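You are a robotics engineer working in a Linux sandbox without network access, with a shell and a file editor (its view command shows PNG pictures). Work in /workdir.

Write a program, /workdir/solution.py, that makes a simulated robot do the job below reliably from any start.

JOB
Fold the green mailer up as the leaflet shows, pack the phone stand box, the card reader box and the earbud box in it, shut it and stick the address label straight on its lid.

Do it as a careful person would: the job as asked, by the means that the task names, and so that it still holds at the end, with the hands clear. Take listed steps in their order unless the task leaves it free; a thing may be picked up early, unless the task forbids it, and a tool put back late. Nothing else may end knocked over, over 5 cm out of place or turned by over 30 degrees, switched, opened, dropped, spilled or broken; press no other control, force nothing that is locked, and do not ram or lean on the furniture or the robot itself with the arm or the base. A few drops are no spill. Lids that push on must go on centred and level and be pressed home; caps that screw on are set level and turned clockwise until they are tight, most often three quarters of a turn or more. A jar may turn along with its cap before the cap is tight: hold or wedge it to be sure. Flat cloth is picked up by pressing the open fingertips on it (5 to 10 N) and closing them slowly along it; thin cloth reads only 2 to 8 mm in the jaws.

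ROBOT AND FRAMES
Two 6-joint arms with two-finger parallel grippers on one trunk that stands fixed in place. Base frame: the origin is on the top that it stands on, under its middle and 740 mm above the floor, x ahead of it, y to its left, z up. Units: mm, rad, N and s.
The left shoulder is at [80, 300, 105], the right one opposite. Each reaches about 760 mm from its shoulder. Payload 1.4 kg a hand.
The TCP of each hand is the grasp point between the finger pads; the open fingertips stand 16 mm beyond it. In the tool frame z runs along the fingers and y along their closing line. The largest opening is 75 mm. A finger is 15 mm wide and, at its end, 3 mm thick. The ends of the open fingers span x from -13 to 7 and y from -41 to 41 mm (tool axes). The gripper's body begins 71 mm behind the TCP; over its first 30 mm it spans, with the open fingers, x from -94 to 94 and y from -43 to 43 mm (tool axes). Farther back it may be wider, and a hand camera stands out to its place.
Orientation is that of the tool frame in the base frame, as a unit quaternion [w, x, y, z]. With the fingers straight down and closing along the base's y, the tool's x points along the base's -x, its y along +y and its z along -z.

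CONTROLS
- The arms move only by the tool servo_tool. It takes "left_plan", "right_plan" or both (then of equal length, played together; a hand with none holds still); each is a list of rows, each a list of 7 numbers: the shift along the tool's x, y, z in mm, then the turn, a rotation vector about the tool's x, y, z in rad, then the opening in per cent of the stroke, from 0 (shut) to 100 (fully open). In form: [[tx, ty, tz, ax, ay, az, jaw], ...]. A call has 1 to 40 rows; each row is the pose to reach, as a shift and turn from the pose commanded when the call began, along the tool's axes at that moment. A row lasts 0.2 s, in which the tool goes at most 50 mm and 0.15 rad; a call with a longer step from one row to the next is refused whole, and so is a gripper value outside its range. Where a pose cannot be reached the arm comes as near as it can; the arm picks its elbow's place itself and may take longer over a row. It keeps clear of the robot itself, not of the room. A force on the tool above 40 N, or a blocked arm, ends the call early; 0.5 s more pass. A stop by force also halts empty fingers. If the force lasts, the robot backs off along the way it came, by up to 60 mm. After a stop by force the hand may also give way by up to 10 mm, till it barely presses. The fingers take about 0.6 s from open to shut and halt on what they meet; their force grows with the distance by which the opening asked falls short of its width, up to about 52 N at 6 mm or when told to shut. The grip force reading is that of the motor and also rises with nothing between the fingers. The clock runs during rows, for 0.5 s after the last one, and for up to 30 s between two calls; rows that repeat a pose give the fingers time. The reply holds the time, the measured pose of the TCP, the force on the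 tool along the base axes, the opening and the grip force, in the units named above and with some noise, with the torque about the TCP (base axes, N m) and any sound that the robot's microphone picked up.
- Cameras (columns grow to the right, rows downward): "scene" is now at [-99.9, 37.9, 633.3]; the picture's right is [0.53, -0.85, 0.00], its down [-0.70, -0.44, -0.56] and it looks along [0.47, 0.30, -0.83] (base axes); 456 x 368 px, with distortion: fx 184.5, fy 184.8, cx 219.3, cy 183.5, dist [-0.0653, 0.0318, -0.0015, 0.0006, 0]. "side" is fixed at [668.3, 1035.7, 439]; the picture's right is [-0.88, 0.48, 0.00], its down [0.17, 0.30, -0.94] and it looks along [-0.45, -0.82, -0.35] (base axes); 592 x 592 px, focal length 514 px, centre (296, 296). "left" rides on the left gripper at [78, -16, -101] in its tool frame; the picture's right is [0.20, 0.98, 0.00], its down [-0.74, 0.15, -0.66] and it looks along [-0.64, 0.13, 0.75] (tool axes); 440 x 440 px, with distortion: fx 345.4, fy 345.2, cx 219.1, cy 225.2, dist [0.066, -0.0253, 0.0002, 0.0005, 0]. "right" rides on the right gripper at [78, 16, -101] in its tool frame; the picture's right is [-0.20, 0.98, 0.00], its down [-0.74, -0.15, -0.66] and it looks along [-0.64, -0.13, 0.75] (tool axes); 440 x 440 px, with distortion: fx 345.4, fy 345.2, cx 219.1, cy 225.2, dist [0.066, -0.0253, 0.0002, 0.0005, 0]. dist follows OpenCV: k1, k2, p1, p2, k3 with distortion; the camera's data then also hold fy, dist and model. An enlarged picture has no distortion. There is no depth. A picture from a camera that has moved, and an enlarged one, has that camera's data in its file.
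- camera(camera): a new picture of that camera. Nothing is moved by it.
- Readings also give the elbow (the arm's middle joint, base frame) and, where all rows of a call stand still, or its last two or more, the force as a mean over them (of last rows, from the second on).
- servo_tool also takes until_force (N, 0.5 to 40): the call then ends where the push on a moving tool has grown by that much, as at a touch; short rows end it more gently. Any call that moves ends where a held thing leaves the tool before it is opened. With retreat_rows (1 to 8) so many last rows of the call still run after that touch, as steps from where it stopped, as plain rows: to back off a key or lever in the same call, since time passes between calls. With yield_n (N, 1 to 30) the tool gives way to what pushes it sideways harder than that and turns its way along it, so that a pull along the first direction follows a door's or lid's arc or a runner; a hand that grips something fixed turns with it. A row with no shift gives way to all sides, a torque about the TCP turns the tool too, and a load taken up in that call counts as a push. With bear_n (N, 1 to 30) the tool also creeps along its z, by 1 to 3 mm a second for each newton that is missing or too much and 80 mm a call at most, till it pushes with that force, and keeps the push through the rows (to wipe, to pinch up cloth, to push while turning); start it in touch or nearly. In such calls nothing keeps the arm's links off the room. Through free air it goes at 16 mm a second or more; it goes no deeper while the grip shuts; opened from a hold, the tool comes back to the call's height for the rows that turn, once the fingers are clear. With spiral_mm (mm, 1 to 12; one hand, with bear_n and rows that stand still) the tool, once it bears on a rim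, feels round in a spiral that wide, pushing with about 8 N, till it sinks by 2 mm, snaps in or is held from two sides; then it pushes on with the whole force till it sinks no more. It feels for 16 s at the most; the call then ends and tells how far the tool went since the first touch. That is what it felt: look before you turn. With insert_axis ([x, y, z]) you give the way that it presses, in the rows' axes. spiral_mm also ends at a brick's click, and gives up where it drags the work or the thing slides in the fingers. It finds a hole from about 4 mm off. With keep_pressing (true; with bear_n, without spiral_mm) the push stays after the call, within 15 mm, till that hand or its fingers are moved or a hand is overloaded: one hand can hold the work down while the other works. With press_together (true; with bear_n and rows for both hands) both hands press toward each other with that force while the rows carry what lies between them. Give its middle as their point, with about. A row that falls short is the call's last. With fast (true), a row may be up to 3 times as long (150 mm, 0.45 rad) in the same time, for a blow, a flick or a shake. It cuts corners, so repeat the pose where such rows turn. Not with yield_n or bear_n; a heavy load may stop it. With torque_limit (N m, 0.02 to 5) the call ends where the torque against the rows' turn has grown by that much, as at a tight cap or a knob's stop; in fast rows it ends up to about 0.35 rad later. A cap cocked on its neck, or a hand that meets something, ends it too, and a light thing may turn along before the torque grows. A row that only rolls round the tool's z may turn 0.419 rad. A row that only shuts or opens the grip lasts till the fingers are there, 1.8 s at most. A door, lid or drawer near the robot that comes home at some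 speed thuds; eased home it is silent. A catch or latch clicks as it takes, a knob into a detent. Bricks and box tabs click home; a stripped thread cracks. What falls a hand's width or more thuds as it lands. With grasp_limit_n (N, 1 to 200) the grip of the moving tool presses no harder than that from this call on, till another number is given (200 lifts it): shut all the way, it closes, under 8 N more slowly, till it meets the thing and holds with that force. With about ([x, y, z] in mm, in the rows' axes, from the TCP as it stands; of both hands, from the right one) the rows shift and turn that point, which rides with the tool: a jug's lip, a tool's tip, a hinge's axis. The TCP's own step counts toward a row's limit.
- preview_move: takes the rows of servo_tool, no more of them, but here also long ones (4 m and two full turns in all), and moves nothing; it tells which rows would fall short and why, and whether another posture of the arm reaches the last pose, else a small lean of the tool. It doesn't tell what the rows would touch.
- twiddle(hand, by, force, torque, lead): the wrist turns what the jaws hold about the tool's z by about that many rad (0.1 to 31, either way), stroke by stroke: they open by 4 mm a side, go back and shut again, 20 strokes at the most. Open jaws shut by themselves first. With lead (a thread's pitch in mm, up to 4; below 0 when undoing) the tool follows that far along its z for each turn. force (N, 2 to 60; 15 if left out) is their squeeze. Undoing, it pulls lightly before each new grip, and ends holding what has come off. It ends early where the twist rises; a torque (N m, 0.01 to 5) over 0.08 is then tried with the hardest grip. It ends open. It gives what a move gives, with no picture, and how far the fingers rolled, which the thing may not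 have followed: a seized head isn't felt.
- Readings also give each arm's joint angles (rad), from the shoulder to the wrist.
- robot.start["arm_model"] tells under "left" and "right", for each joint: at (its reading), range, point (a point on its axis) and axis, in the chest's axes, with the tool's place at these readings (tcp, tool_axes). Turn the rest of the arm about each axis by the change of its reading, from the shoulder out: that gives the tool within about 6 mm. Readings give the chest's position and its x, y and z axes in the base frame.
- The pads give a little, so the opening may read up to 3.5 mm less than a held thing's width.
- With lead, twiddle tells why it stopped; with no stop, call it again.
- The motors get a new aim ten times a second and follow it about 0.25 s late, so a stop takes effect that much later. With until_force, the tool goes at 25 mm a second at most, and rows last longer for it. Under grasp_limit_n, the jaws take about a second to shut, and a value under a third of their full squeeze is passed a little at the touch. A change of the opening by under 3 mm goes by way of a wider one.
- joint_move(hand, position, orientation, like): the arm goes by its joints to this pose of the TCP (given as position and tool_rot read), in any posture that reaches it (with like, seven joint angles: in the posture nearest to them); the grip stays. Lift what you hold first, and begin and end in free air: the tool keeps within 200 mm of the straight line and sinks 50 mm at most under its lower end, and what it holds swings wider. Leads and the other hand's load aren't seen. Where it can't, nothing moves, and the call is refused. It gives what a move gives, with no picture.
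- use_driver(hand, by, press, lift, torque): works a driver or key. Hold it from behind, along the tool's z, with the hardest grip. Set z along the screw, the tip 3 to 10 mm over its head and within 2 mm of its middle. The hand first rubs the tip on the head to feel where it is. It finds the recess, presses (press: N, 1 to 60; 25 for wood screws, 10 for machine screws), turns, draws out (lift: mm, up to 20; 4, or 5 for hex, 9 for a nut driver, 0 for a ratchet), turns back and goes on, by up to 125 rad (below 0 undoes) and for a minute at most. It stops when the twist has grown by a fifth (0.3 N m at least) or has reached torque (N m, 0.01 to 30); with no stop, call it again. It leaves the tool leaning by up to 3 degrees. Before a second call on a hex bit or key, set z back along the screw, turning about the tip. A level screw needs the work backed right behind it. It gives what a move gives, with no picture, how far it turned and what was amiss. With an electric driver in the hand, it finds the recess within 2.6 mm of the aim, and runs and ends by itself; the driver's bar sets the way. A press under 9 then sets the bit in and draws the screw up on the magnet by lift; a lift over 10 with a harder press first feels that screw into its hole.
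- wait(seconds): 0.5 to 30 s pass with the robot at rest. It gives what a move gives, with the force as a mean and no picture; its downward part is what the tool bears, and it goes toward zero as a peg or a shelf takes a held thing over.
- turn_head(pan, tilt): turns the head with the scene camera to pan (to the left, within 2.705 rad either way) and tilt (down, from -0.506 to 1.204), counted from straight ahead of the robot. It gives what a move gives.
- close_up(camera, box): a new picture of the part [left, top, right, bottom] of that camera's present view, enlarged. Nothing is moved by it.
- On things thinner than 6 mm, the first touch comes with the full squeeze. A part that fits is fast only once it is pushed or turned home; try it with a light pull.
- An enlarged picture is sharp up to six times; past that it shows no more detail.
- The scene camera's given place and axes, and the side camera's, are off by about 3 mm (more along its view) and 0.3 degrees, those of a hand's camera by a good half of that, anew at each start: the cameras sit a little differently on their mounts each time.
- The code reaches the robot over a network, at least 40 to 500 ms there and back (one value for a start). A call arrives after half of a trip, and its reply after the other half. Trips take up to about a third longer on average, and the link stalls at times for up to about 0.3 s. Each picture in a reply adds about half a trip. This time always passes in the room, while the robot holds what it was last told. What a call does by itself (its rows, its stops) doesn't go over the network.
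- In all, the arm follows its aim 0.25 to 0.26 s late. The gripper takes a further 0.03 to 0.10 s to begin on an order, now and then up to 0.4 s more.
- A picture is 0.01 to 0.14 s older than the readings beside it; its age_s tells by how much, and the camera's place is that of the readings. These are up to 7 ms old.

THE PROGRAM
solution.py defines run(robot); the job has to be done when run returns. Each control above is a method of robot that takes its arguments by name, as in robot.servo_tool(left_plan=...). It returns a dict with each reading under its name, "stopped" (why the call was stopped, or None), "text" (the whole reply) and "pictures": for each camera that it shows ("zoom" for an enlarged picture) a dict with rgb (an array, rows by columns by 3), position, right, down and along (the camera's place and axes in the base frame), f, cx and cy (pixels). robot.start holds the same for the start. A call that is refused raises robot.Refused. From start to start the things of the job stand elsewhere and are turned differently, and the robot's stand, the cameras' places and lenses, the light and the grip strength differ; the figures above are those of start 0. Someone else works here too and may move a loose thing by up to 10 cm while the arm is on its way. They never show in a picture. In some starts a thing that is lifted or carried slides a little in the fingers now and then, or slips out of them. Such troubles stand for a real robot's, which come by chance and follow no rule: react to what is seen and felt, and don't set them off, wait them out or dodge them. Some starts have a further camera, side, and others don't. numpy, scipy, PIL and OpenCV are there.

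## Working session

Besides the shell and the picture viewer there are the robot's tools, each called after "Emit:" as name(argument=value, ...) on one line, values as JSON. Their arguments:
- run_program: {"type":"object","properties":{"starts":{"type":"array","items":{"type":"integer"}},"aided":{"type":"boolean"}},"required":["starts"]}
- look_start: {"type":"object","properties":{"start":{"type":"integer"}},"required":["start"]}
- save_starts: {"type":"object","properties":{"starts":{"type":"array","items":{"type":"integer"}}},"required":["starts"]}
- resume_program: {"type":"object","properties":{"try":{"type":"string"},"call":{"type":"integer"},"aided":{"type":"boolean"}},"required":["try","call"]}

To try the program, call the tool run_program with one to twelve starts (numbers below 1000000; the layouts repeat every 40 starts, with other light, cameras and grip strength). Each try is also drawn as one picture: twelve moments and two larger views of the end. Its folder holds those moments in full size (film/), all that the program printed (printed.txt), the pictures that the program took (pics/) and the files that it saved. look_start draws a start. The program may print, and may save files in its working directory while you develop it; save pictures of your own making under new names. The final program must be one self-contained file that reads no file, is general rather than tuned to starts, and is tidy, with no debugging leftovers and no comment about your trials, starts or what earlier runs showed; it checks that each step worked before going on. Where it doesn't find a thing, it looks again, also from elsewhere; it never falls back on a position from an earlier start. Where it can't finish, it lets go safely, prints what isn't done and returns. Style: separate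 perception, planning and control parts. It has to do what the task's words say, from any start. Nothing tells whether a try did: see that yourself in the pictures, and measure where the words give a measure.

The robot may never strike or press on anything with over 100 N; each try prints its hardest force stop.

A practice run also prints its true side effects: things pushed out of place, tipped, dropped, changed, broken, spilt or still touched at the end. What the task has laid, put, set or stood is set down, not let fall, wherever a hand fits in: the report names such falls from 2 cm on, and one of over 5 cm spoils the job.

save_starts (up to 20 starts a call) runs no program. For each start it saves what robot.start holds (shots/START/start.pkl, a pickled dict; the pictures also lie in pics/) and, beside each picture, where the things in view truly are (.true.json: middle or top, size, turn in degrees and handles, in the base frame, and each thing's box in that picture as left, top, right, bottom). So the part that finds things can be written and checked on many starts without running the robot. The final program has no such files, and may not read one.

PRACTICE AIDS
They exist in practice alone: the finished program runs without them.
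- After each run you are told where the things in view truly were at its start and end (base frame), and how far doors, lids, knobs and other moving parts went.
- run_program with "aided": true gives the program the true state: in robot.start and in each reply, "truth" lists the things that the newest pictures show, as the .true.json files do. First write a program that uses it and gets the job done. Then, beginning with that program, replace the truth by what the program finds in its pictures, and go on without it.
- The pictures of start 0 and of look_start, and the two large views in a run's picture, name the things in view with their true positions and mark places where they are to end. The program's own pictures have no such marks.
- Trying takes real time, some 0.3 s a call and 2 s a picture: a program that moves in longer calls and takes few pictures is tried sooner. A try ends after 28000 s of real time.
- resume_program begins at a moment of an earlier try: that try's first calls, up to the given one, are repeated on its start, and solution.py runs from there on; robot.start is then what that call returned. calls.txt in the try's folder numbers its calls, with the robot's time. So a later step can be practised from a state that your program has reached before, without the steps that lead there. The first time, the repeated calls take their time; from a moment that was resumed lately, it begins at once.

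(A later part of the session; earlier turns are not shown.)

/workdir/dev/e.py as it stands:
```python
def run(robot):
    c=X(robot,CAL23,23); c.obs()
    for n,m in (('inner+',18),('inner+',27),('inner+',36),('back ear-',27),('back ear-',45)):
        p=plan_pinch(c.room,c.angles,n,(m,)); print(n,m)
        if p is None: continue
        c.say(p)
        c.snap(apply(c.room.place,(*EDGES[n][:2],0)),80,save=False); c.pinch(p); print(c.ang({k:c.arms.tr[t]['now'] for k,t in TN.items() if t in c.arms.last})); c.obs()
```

```bash
cd /workdir; head -34 runs/032_start23/printed.txt | cut -c1-120; ls runs/032_start23/ runs/032_start23/pics | tr '\n' ' '
```

```text
OBS  t=0 [258.8  95.2] -4.0 
inner+ 18
PLAN left 5.2 b0 d90 -> b90 d72 
  near [ 35 211  13] e [ 1  1 -1] f0.0 w75 M[0 0] y-0 t0  
  down [ 30 174   4] e [-3 -1  1] f0.0 w75 M[0 0] y-0 t0  
  down [ 29 182   2] e [-4  7 -1] f0.0 w51 M[ 0 -1] y-0 t0  
  lift [ 30 176   2] e [-3  4 -1] f0.0 w34 M[0 0] y-0 t0  
  lift [ 31 173   1] e [-2  1 -2] f0.0 w10 M[1 3] y1 t0  
  lift [ 32 172   0] e [-1 -1 -3] f0.0 w0 M[1 3] y1 t0  
  lift [ 34 171   0] e [ 1 -2 -3] f0.0 w0 M[1 3] y1 t0  
  lift [ 34 169  -1] e [ 1 -3 -4] f0.0 w0 M[1 3] y1 t0  
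  lift [ 33 171   0] e [ 0 -2 -3] f0.0 w0 M[1 3] y1 t0  
  lift [ 34 171   0] e [ 1 -1 -3] f0.0 w0 M[1 3] y1 t0  
  lift [ 34 173   0] e [ 1  1 -3] f0.0 w0 M[1 3] y1 t0  

OBS  t=0 [259.4  96. ] -3.5 
inner+ 27
PLAN left 3.5 b0 d90 -> b90 d63 
  near [ 35 209  13] e [ 1 -1 -1] f0.0 w74 M[0 0] y1 t0  
  down [ 31 176   2] e [-2  1 -1] f0.0 w74 M[0 0] y1 t0  
  down [ 31 176   2] e [-2  1 -1] f0.0 w73 M[0 0] y1 t0  
  lift [ 32 175   3] e [-1  3  0] f0.0 w73 M[0 0] y1 t0 top+=4 inner+=3 
  lift [ 32 174   3] e [-1  1  0] f0.0 w72 M[0 0] y1 t0 top+=7 inner+=6 
  lift [ 32 176   3] e [-1  4  0] f0.0 w66 M[0 0] y-0 t0 top+=7 inner+=12 
  lift [ 33 174   3] e [0 2 0] f0.0 w66 M[0 0] y1 t0 top+=8 inner+=16 
  lift [ 33 173   3] e [0 1 0] f0.0 w66 M[0 0] y1 t0 top+=9 inner+=21 
  lift [ 32 174   3] e [-1  1  0] f0.0 w66 M[0 0] y1 t0 top+=6 inner+=19 
  lift [ 32 175   3] e [-1  3  1] f0.0 w66 M[0 0] y1 t0 top+=3 inner+=17 
  lift [ 31 175   3] e [-2  3  0] f0.0 w66 M[0 0] y1 t0 inner+=13 
inner+=6
OBS  t=0 [259.3  95.1] -3.7 inner+=6
inner+ 36
PLAN left 2.0 b0 d90 -> b90 d54 
  near [ 35 209  13] e [ 1 -1 -1] f0.0 w73 M[0 0] y-0 t0  
runs/032_start23/: calls.txt film film.png pics printed.txt s01_.png s02_.png s03_.png s04_.png s05_.png s06_.png solution.py  runs/032_start23/pics: 000_left.json 000_left.png 000_right.json 000_right.png 000_scene.json 000_scene.png 000_side.json 000_side.png 001_zoom.json 001_zoom.png 002_zoom.json 002_zoom.png 023_zoom.json 023_zoom.png 024_zoom.json 024_zoom.png 044_zoom.json 044_zoom.png 045_zoom.json 045_zoom.png 067_zoom.json 067_zoom.png 068_zoom.json 068_zoom.png 088_zoom.json 088_zoom.png 089_zoom.json 089_zoom.png 110_zoom.json 110_zoom.png 
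```

```bash
cd /workdir; ls dev; wc -l dev/p*.py dev/x.py dev/e.py
```

```text
b.sh
cal23.json
dbg.py
e.py
fits.pkl
lay.py
lib.py
lib0.py
m.sh
mont.py
p0_geom.py
p1_see.py
p2_arm.py
p2_old.py
p3_ctl.py
p4_plan.py
p5_moves.py
p5_old.py
p6_work.py
t1.py
t10.py
t11.py
t12.py
t13.py
t14.py
t15.py
t2.py
t3.py
t4.py
t5.py
t6.py
t7.py
t8.py
t9.py
tw.py
twin.py
x.py
  157 dev/p0_geom.py
  173 dev/p1_see.py
  112 dev/p2_arm.py
   86 dev/p2_old.py
  182 dev/p3_ctl.py
  306 dev/p4_plan.py
  261 dev/p5_moves.py
  252 dev/p5_old.py
  139 dev/p6_work.py
   60 dev/x.py
    7 dev/e.py
 1735 total
```

```bash
cd /workdir; cat dev/p0_geom.py dev/p1_see.py dev/p2_arm.py
```

```text
import cv2
import numpy as np
from scipy.sparse.csgraph import dijkstra
from scipy.spatial.transform import Rotation

HANDS = ("left", "right")
EX, EY, EZ = np.eye(3)


# ----------------------------------------------------------------------------
# Geometry
# ----------------------------------------------------------------------------

def unit(v):
    v = np.asarray(v, float)
    return v / np.linalg.norm(v)


def rot(vector):
    """Rotation matrix of a rotation vector."""
    return cv2.Rodrigues(np.asarray(vector, float))[0]


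def rotvec(R):
    return Rotation.from_matrix(R).as_rotvec()


def pose(R=np.eye(3), p=(0, 0, 0)):
    T = np.eye(4)
    T[:3, :3], T[:3, 3] = R, p
    return T


def inv(T):
    return pose(T[:3, :3].T, -T[:3, :3].T @ T[:3, 3])


def apply(T, points):
    return np.asarray(points, float) @ T[:3, :3].T + T[:3, 3]


def shift(v):
    return pose(p=v)


def turn_about(point, vector):
    """The motion that turns by a rotation vector about a point."""
    R = rot(vector)
    return pose(R, np.asarray(point, float) - R @ np.asarray(point, float))


def flat_pose(x, y, yaw, z=0.0):
    return pose(rot(EZ * yaw), (x, y, z))


def yaw_of(T):
    return float(np.arctan2(T[1, 0], T[0, 0]))


def wrap(angle, period=2 * np.pi):
    return (angle + period / 2) % period - period / 2


def blend(A, B, t):
    return pose(A[:3, :3] @ rot(rotvec(A[:3, :3].T @ B[:3, :3]) * t), A[:3, 3] * (1 - t) + B[:3, 3] * t)


def gap(A, B):
    """Distance and angle between two poses."""
    return np.linalg.norm(A[:3, 3] - B[:3, 3]), np.linalg.norm(rotvec(A[:3, :3].T @ B[:3, :3]))


def axes(z, x=None, y=None):
    """Tool axes with the fingers along z and the tool's x or y as near as can be to the one given."""
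    z = unit(z)
    if y is not None:
        x = unit(np.cross(y, z))
    y = unit(np.cross(z, x))
    return np.column_stack([np.cross(y, z), y, z])


def inside(polygon, xy):
    """Which of the points lie in the polygon."""
    a, b = polygon[:, None], np.roll(polygon, -1, 0)[:, None]
    x, y = xy[None, :, 0], xy[None, :, 1]
    spans = (a[..., 1] > y) != (b[..., 1] > y)
    rise = np.where(spans, b[..., 1] - a[..., 1], 1.0)
    return (spans & (x < a[..., 0] + (y - a[..., 1]) * (b[..., 0] - a[..., 0]) / rise)).sum(0) % 2 == 1


# ----------------------------------------------------------------------------
# The mailer's die cut. Its frame: x towards the front wall, z up, origin under
# the floor's middle. Names end in + or - for the side of y they lie on.
# ----------------------------------------------------------------------------

CARD = 3.0
HALF_X, HALF_Y = 61.5, 103.0


class Panel:
    """A flat piece of the blank; the outline's closing edge is its crease."""

    def __init__(self, parent, pivot, axis, outline, creases=()):
        self.parent, self.axis = parent, np.array(axis, float)
        self.pivot = np.array([*pivot, CARD / 2])
        self.outline = np.array(outline, float)
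        self.cuts = [(self.outline[i], self.outline[i + 1]) for i in range(len(outline) - 1) if i not in creases]


def die_cut():
    def both(half):
        return half + [(x, -y) for x, y in half[::-1]]

    def across(half):
        return half + [(-x, y) for x, y in half[::-1]]

    notch = [(126.5, 10), (122, 8.9), (118.5, 6), (116.5, 0), (118.5, -6), (122, -8.9), (126.5, -10)]
    corner = [(-285.5 - 22 * np.sin(a), 66 + 22 * np.cos(a)) for a in np.linspace(0, np.pi / 2, 5)]
    panels = {
        "floor": Panel(None, (0, 0), EZ, both([(-HALF_X, HALF_Y), (HALF_X, HALF_Y)]), creases=(0, 1, 2)),
        "front": Panel("floor", (HALF_X, 0), -EY, [(HALF_X, 100), (126.5, 100)] + notch + [(126.5, -100), (HALF_X, -100)], (0, 9)),
        "back": Panel("floor", (-HALF_X, 0), EY, both([(-HALF_X, 100), (-128, 100)]), creases=(0, 1, 2)),
        "lid": Panel("back", (-128, 0), EY, both([(-128, 92.5), (-248.5, 92.5)]), creases=(0, 1, 2)),
        "tuck": Panel("lid", (-248.5, 0), EY, both([(-248.5, 88)] + corner)),
    }
    sides = {
        "front ear": ("front", 100, [(64.5, 100), (64.5, 155), (68, 158.5), (108, 158.5), (123, 133), (124, 100)], ()),
        "back ear": ("back", 100, [(-65, 100), (-65, 155), (-68.5, 158.5), (-110, 158.5), (-123.5, 134), (-125, 100)], ()),
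        "outer": ("floor", HALF_Y, across([(63, HALF_Y), (63, 168)]), (1,)),
        "top": ("outer", 168, across([(60, 168), (60, 174.5)]), (0, 1, 2)),
        "inner": ("top", 174.5, across([(59.5, 174.5), (56.5, 240), (44, 240), (43, 243), (23, 243), (22, 240)]), (2, 3, 4, 6, 7, 8)),
        "wing": ("lid", 92.5, [(-131.5, 92.5), (-134, 104), (-143, 120), (-159, 136), (-181, 149), (-222.5, 149), (-241, 92.5)], ()),
    }
    for side, tag in ((1, "+"), (-1, "-")):
        for name, (parent, crease, outline, creases) in sides.items():
            parent += tag if parent in sides else ""
            panels[name + tag] = Panel(parent, (0, side * crease), side * EX, [(x, side * y) for x, y in outline], creases)
    for x in (-32.5, 32.5):
        for y in (-97.5, 97.5):
            slot = np.array([(x - 13, y - 2.25), (x + 13, y - 2.25), (x + 13, y + 2.25), (x - 13, y + 2.25)])
            panels["floor"].cuts += [(slot[i], slot[i - 1]) for i in range(4)]
            SLOTS.append(slot)
    return panels


SLOTS = []
PANELS = die_cut()


def panel_poses(place, angles):
    """Each panel's pose, for the floor's pose and the creases' angles in degrees."""
    poses = {}
    for name, panel in PANELS.items():
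        poses[name] = place if panel.parent is None else poses[panel.parent]
        if angles.get(name):
            poses[name] = poses[name] @ turn_about(panel.pivot, panel.axis * np.radians(angles[name]))
    return poses


# ----------------------------------------------------------------------------
# Perception
# ----------------------------------------------------------------------------

class View:
    """A picture with its camera."""

    def __init__(self, picture, correction=np.eye(4)):
        self.rgb = picture["rgb"]
        R = np.column_stack([picture[k] for k in ("right", "down", "along")])
        self.pose = correction @ pose(Rotation.from_matrix(R).as_matrix(), picture["position"])
        self.f = np.array([picture["f"], picture.get("fy", picture["f"])])
        self.centre = np.array([picture["cx"], picture["cy"]]) - 0.5
        self.dist = np.array(picture.get("dist", [0.0] * 5), float)
        self.size = np.array(self.rgb.shape[1::-1])
        self._green = None
        self.blocked = np.zeros(self.rgb.shape[:2], np.uint8)

    def block(self, points, camera=None, margin=0):
        """Marks what lies behind the convex body with these corners as not to be trusted."""
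        uv = self.project(points.reshape(-1, 3), camera)
        hull = cv2.convexHull(np.clip(uv[uv[:, 0] > -1e4], -3000, 3000).astype(np.int32)) if (uv[:, 0] > -1e4).any() else None
        if hull is not None:
            cv2.fillConvexPoly(self.blocked, hull, 1)
            cv2.polylines(self.blocked, [hull], True, 1, 1 + 2 * margin)

    def block_own_hand(self, mount, opening):
        """The same for the gripper that carries this camera at `mount` in its tool frame."""
        for side in (1, -1):
            finger = finger_points(opening, side)
            for i in range(len(finger) - 1):
                self.block(finger[i:i + 2], mount, int(self.f[0] / 45))
        self.block(np.array([(x, y, z) for x in (-80, 10) for y in (-70, 70) for z in (-70, -90)]), mount, 4)

    @property
    def green(self):
        """How green each pixel is; about 0 for wood, grey and white, 0.2 for the card."""
        if self._green is None:
            r, g, b = cv2.split(cv2.GaussianBlur(self.rgb.astype(np.float32), (0, 0), 0.8))
            self._green = np.clip(np.minimum(g - r, 2.2 * (g - b)) / (r + g + b + 20), -0.02, 0.3)
        return self._green

    def project(self, points, camera=None):
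        """Pixels of points; far outside the picture for those behind the camera."""
        q = apply(inv(self.pose if camera is None else camera), points)
        depth = np.maximum(q[..., 2], 1.0)
        x, y = q[..., 0] / depth, q[..., 1] / depth
        k1, k2, p1, p2, _ = self.dist
        r = np.minimum(x * x + y * y, 2.5)
        gain = 1 + k1 * r + k2 * r * r
        uv = np.stack([x * gain + 2 * p1 * x * y + p2 * (r + 2 * x * x),
                       y * gain + p1 * (r + 2 * y * y) + 2 * p2 * x * y], -1) * self.f + self.centre
        return np.where(q[..., 2:] > 1, uv, -1e4)

    def shows(self, uv, margin=2):
        return ((uv >= margin) & (uv < self.size - 1 - margin)).all(-1)

    def sample(self, image, uv):
        uv = uv.astype(np.float32)
        return cv2.remap(image, uv[..., 0], uv[..., 1], cv2.INTER_LINEAR, borderMode=cv2.BORDER_REPLICATE)


def cut_samples(step=5.0):
    """Points along the blank's cut edges: panel names, flat places, outward normals."""
    names, places, normals = [], [], []
    for name, panel in PANELS.items():
        for a, b in panel.cuts:
            n = max(1, int(np.linalg.norm(b - a) / step))
            normal = unit([a[1] - b[1], b[0] - a[0]])
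            probe = ((a + b) / 2 + normal * 0.5)[None]
            if inside(panel.outline, probe)[0] and not any(inside(slot, probe)[0] for slot in SLOTS):
                normal = -normal
            for t in (np.arange(n) + 0.5) / n:
                names.append(name)
                places.append([*(a + (b - a) * t), 0])
                normals.append([*normal, 0])
    return np.array(names), np.array(places), np.array(normals)


CUT_PANEL, CUT_PLACE, CUT_NORMAL = cut_samples()


def hidden_by_card(poses, eye, points, owners):
    """Which points are hidden from the eye by a panel other than their own."""
    hidden = np.zeros(len(points), bool)
    for name, T in poses.items():
        back = inv(T)
        e, p = apply(back, eye) - EZ * CARD / 2, apply(back, points) - EZ * CARD / 2
        crossing = np.flatnonzero((e[2] * p[:, 2] < 0) & (np.abs(p[:, 2]) > 0.5) & (owners != name))
        if len(crossing):
            t = (e[2] / (e[2] - p[crossing, 2]))[:, None]
            hidden[crossing] |= inside(PANELS[name].outline, (e + t * (p[crossing] - e))[:, :2])
    return hidden


def place_samples(poses, names, flat):
    points = np.empty_like(flat)
    for name in set(names):
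        mine = names == name
        points[mine] = apply(poses[name], flat[mine])
    return points


def match_edges(view, camera, poses, reach):
    """Pairs the visible cut edges with green-to-other steps up to `reach` mm away in the picture.

    Gives the panel names, flat places, found pixels, pixel normals and mm per pixel of the matches,
    and the panel names of all the samples that were looked for."""
    eye, flat = camera[:3, 3], CUT_PLACE.copy()
    facing = np.empty(len(flat))
    for name, T in poses.items():
        mine = CUT_PANEL == name
        to_eye = apply(inv(T), eye) - flat[mine] - EZ * CARD / 2
        facing[mine] = to_eye[:, 2] / np.linalg.norm(to_eye, axis=1)
    flat[:, 2] = np.where(facing > 0, CARD, 0.0)
    points = place_samples(poses, CUT_PANEL, flat)
    uv = view.project(points, camera)
    keep = view.shows(uv, 4) & (np.abs(facing) > 0.12)
    keep[keep] = view.blocked[tuple(uv[keep, ::-1].astype(int).T)] == 0
    keep[keep] = ~hidden_by_card(poses, eye, points[keep], CUT_PANEL[keep])
    names, flat, uv, points = CUT_PANEL[keep], flat[keep], uv[keep], points[keep]
    if not len(names):
        return names, flat, uv, uv, np.zeros(0), names
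    along = view.project(place_samples(poses, names, flat + np.cross(CUT_NORMAL[keep], EZ)), camera) - uv
    outward = view.project(place_samples(poses, names, flat + CUT_NORMAL[keep]), camera) - uv
    normal = along[:, ::-1] * [1, -1] / np.linalg.norm(along, axis=1)[:, None]
    normal *= np.sign((normal * outward).sum(1))[:, None]
    scale = np.linalg.norm(points - eye, axis=1) / view.f[0]
    span = np.maximum(reach / scale, 3.0)
    steps = np.arange(-np.ceil(span.max()) - 3, np.ceil(span.max()) + 4)
    line = uv[:, None] + steps[None, :, None] * normal[:, None]
    green = view.sample(view.green, line)
    drop = green[:, :-2] - green[:, 2:]
    drop[(green[:, :-2] < 0.06) | ~view.shows(line[:, 1:-1], 1) | (view.sample(view.blocked, line[:, 1:-1]) > 0)] = 0
    offsets = steps[1:-1]
    score = drop * np.clip(1.3 - (offsets / span[:, None]) ** 2, 0, 1) * (np.abs(offsets) <= span[:, None])
    rows, best = np.arange(len(names)), np.clip(score.argmax(1), 1, len(offsets) - 2)
    a, b, c = (drop[rows, best + k] for k in (-1, 0, 1))
    offset = offsets[best] + np.clip(0.5 * (c - a) / np.maximum(2 * b - a - c, 1e-6), -1, 1)
    ok = score[rows, best] > 0.03
    return names[ok], flat[ok], (uv + offset[:, None] * normal)[ok], normal[ok], scale[ok], names


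def fit_edges(views, model, sigma, reaches=(14, 9, 6, 4, 2.5, 2)):
    """Robust fit of a few numbers x, of spread sigma about zero, to the cut edges in the views.

    model(x) gives the views' cameras and the panels' poses. Returns x, its covariance, and for each
    panel how many edge samples were (met, looked for)."""
    sigma = np.asarray(sigma, float)
    x = np.zeros(len(sigma))
    for reach in reaches:
        cameras, poses = model(x)
        matches = [match_edges(view, camera, poses, reach) for view, camera in zip(views, cameras)]

        def misses(x):
            cameras, poses = model(x)
            return np.concatenate([
                ((view.project(place_samples(poses, names, flat), camera) - uv) * normal).sum(1) * scale
                for view, camera, (names, flat, uv, normal, scale, _) in zip(views, cameras, matches)])

        start = misses(x)
        J = np.column_stack([(misses(x + d) - start) / 0.01 for d in np.diag(sigma) * 0.01])
        step = np.zeros(len(x))
        for width in (reach, reach / 2, reach / 4, reach / 4):
            weight = 1 / (1 + ((start + J @ step) / width) ** 2) ** 2 / 4
            H = J.T @ (J * weight[:, None]) + np.eye(len(x))
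            step = -np.linalg.solve(H, J.T @ (weight * start) + x / sigma)
        x = x + step * sigma
    met = np.concatenate([m[0] for m in matches])[np.abs(start + J @ step) < 1.0]
    sought = np.concatenate([m[5] for m in matches])
    return x, np.linalg.inv(H) * np.outer(sigma, sigma), {n: ((met == n).sum(), (sought == n).sum()) for n in PANELS}


# ----------------------------------------------------------------------------
# The arms' model. Joint vectors and poses may be stacked along leading axes.
# ----------------------------------------------------------------------------

JOINTS = [0, 1, 3, 4, 5, 6]
TIP = 16.0
FULL = 75.0
# Sections of a finger, from its tip back: z, least x, thickness.
FINGER = np.array([(TIP, -5, 3), (-5, -24, 7), (-30, -46, 16), (-42, -61, 21), (-54, -94, 25), (-66, -94, 25)])


def finger_points(opening, side):
    """Corner points of one finger in the tool frame, section by section."""
    return np.array([[(x, side * (opening / 2 + t), z) for x in (back, 7) for t in (0, thick)] for z, back, thick in FINGER])


def dot(a, b):
    return (a * b).sum(-1)


class Kinematics:
    """The chain as the readings give it, and the errors by which the true arm departs from it."""

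    UPPER, FORE, CRANK, WRIST, HAND, ASIDE = 264.0, 245.0, 60.0, 74.0, 166.2, 44.0
    # Spread of: joint offsets, sag per N m, play with the last turn, play with gravity, camera shift, camera turn.
    SPREAD = np.concatenate([[.025, .03, .03, .05, .03, .03], [1e-5, .002, .002, .012, .015, .01], [.002] * 6,
                             [1e-5, 1e-5, 1e-5, .005, .004, .006], [1.5] * 3, [.003] * 3])

    def __init__(self, model, chest):
        self.rest = np.array(model["at"])[JOINTS]
        self.low, self.high = np.array(model["range"])[JOINTS].T
        self.base = np.array([*(np.array(model["point"][0]) + chest)[:2], model["point"][1][2] + chest[2]])
        self.side = np.sign(self.base[1])
        self.errors = np.zeros(len(self.SPREAD))

    def chain(self, q):
        """The tool's pose, and each joint's place and axis."""
        q = np.asarray(q, float)
        a, b, c, d, e, f = np.moveaxis(q[..., None], -2, 0)
        out = np.cos(a) * EX - self.side * np.sin(a) * EY
        across = np.cross(EZ, out)

        def along(angle):
            return np.sin(angle) * out + np.cos(angle) * EZ

        under = along(b + c + d + np.pi / 2)
        shoulder = self.base + 20 * out
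        elbow = shoulder + self.UPPER * along(b)
        wrist = elbow + self.FORE * along(b + c) - self.CRANK * along(b + c + np.pi / 2)
        centre = wrist + self.WRIST * along(b + c + d)
        z = np.sin(e) * along(b + c + d) - self.side * np.cos(e) * across
        x = np.cos(f) * under - self.side * np.sin(f) * np.cross(z, under)
        T = np.zeros(q.shape[:-1] + (4, 4))
        T[..., :3, :] = np.stack([x, np.cross(z, x), z, centre + self.HAND * z + self.ASIDE * x], -1)
        T[..., 3, 3] = 1
        places = np.stack([self.base + 0 * out, shoulder, elbow, wrist, centre, centre], -2)
        return T, places, np.stack([0 * out - self.side * EZ, across, across, across, -self.side * under, -self.side * z], -2)

    def forward(self, q):
        return self.chain(q)[0]

    def solve(self, T):
        """The true joint angles that give a tool pose, and by how many mm it lies beyond reach."""
        x, z = T[..., :3, 0], T[..., :3, 2]
        centre = T[..., :3, 3] - self.HAND * z - self.ASIDE * x - self.base
        heading = np.arctan2(centre[..., 1], centre[..., 0])
        out = np.stack([np.cos(heading), np.sin(heading), 0 * heading], -1)
        pitch = np.arctan2(dot(z, out), z[..., 2]) % (2 * np.pi)
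        under = np.cos(pitch)[..., None] * out - np.sin(pitch)[..., None] * EZ
        r = dot(centre, out) - 20 - self.WRIST * np.sin(pitch)
        h = centre[..., 2] - self.WRIST * np.cos(pitch)
        fore, span = np.hypot(self.FORE, self.CRANK), np.hypot(r, h)
        bend = np.arccos(np.clip((span ** 2 - self.UPPER ** 2 - fore ** 2) / (2 * self.UPPER * fore), -1, 1))
        b = np.arctan2(r, h) - np.arctan2(fore * np.sin(bend), self.UPPER + fore * np.cos(bend))
        c = bend + np.arctan2(self.CRANK, self.FORE)
        e = np.arccos(np.clip(-self.side * dot(z, np.cross(EZ, out)), -1, 1))
        f = np.arctan2(-self.side * dot(x, np.cross(z, under)), dot(x, under))
        return np.stack([-self.side * heading, b, c, pitch - b - c, e, f], -1), span - self.UPPER - fore

    def gravity(self, q):
        """Rough torque of the arm's weight on each joint, N m."""
        T, places, turns = self.chain(q)
        masses = np.array([0, 1.2, 1.0, 0.45, 0.35, 0.7])
        centres = places.copy()
        centres[..., 1:3, :] = (places[..., 1:3, :] + places[..., 2:4, :]) / 2
        centres[..., 3, :] = places[..., 4, :]
        centres[..., 5, :] = T[..., :3, :] @ np.array([-38, 0, -90, 1])
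        beyond = np.cumsum(masses[::-1])[::-1, None]
        lever = np.cumsum((centres * masses[:, None])[..., ::-1, :], -2)[..., ::-1, :] - beyond * places
        return 9.81e-3 * (turns[..., 1] * lever[..., 0] - turns[..., 0] * lever[..., 1])

    def departure(self, q, heading=0.0, errors=None, load=None):
        """True joint angles less the read ones; heading tells which way each joint last turned."""
        e = self.errors if errors is None else errors
        load = self.gravity(q) if load is None else load
        return e[:6] + e[6:12] * load + e[12:18] * heading + e[18:24] * np.tanh(load / 0.03)

    def true_pose(self, q, heading=0.0):
        return self.forward(q + self.departure(q, heading))

    def inverse(self, T):
        """The joint readings that put the true tool at T, or as near as the joints' ranges allow."""
        true = self.solve(T)[0]
        return np.clip(true - self.departure(true - self.errors[:6]), self.low, self.high)

    def slack(self, T):
        """How far a pose lies within the joints' ranges and the arm's reach, rad."""
        true, beyond = self.solve(T)
        q = true - self.errors[:6]
        return np.minimum(np.minimum(q - self.low, self.high - q).min(-1), -(beyond + 8) / 100)
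```

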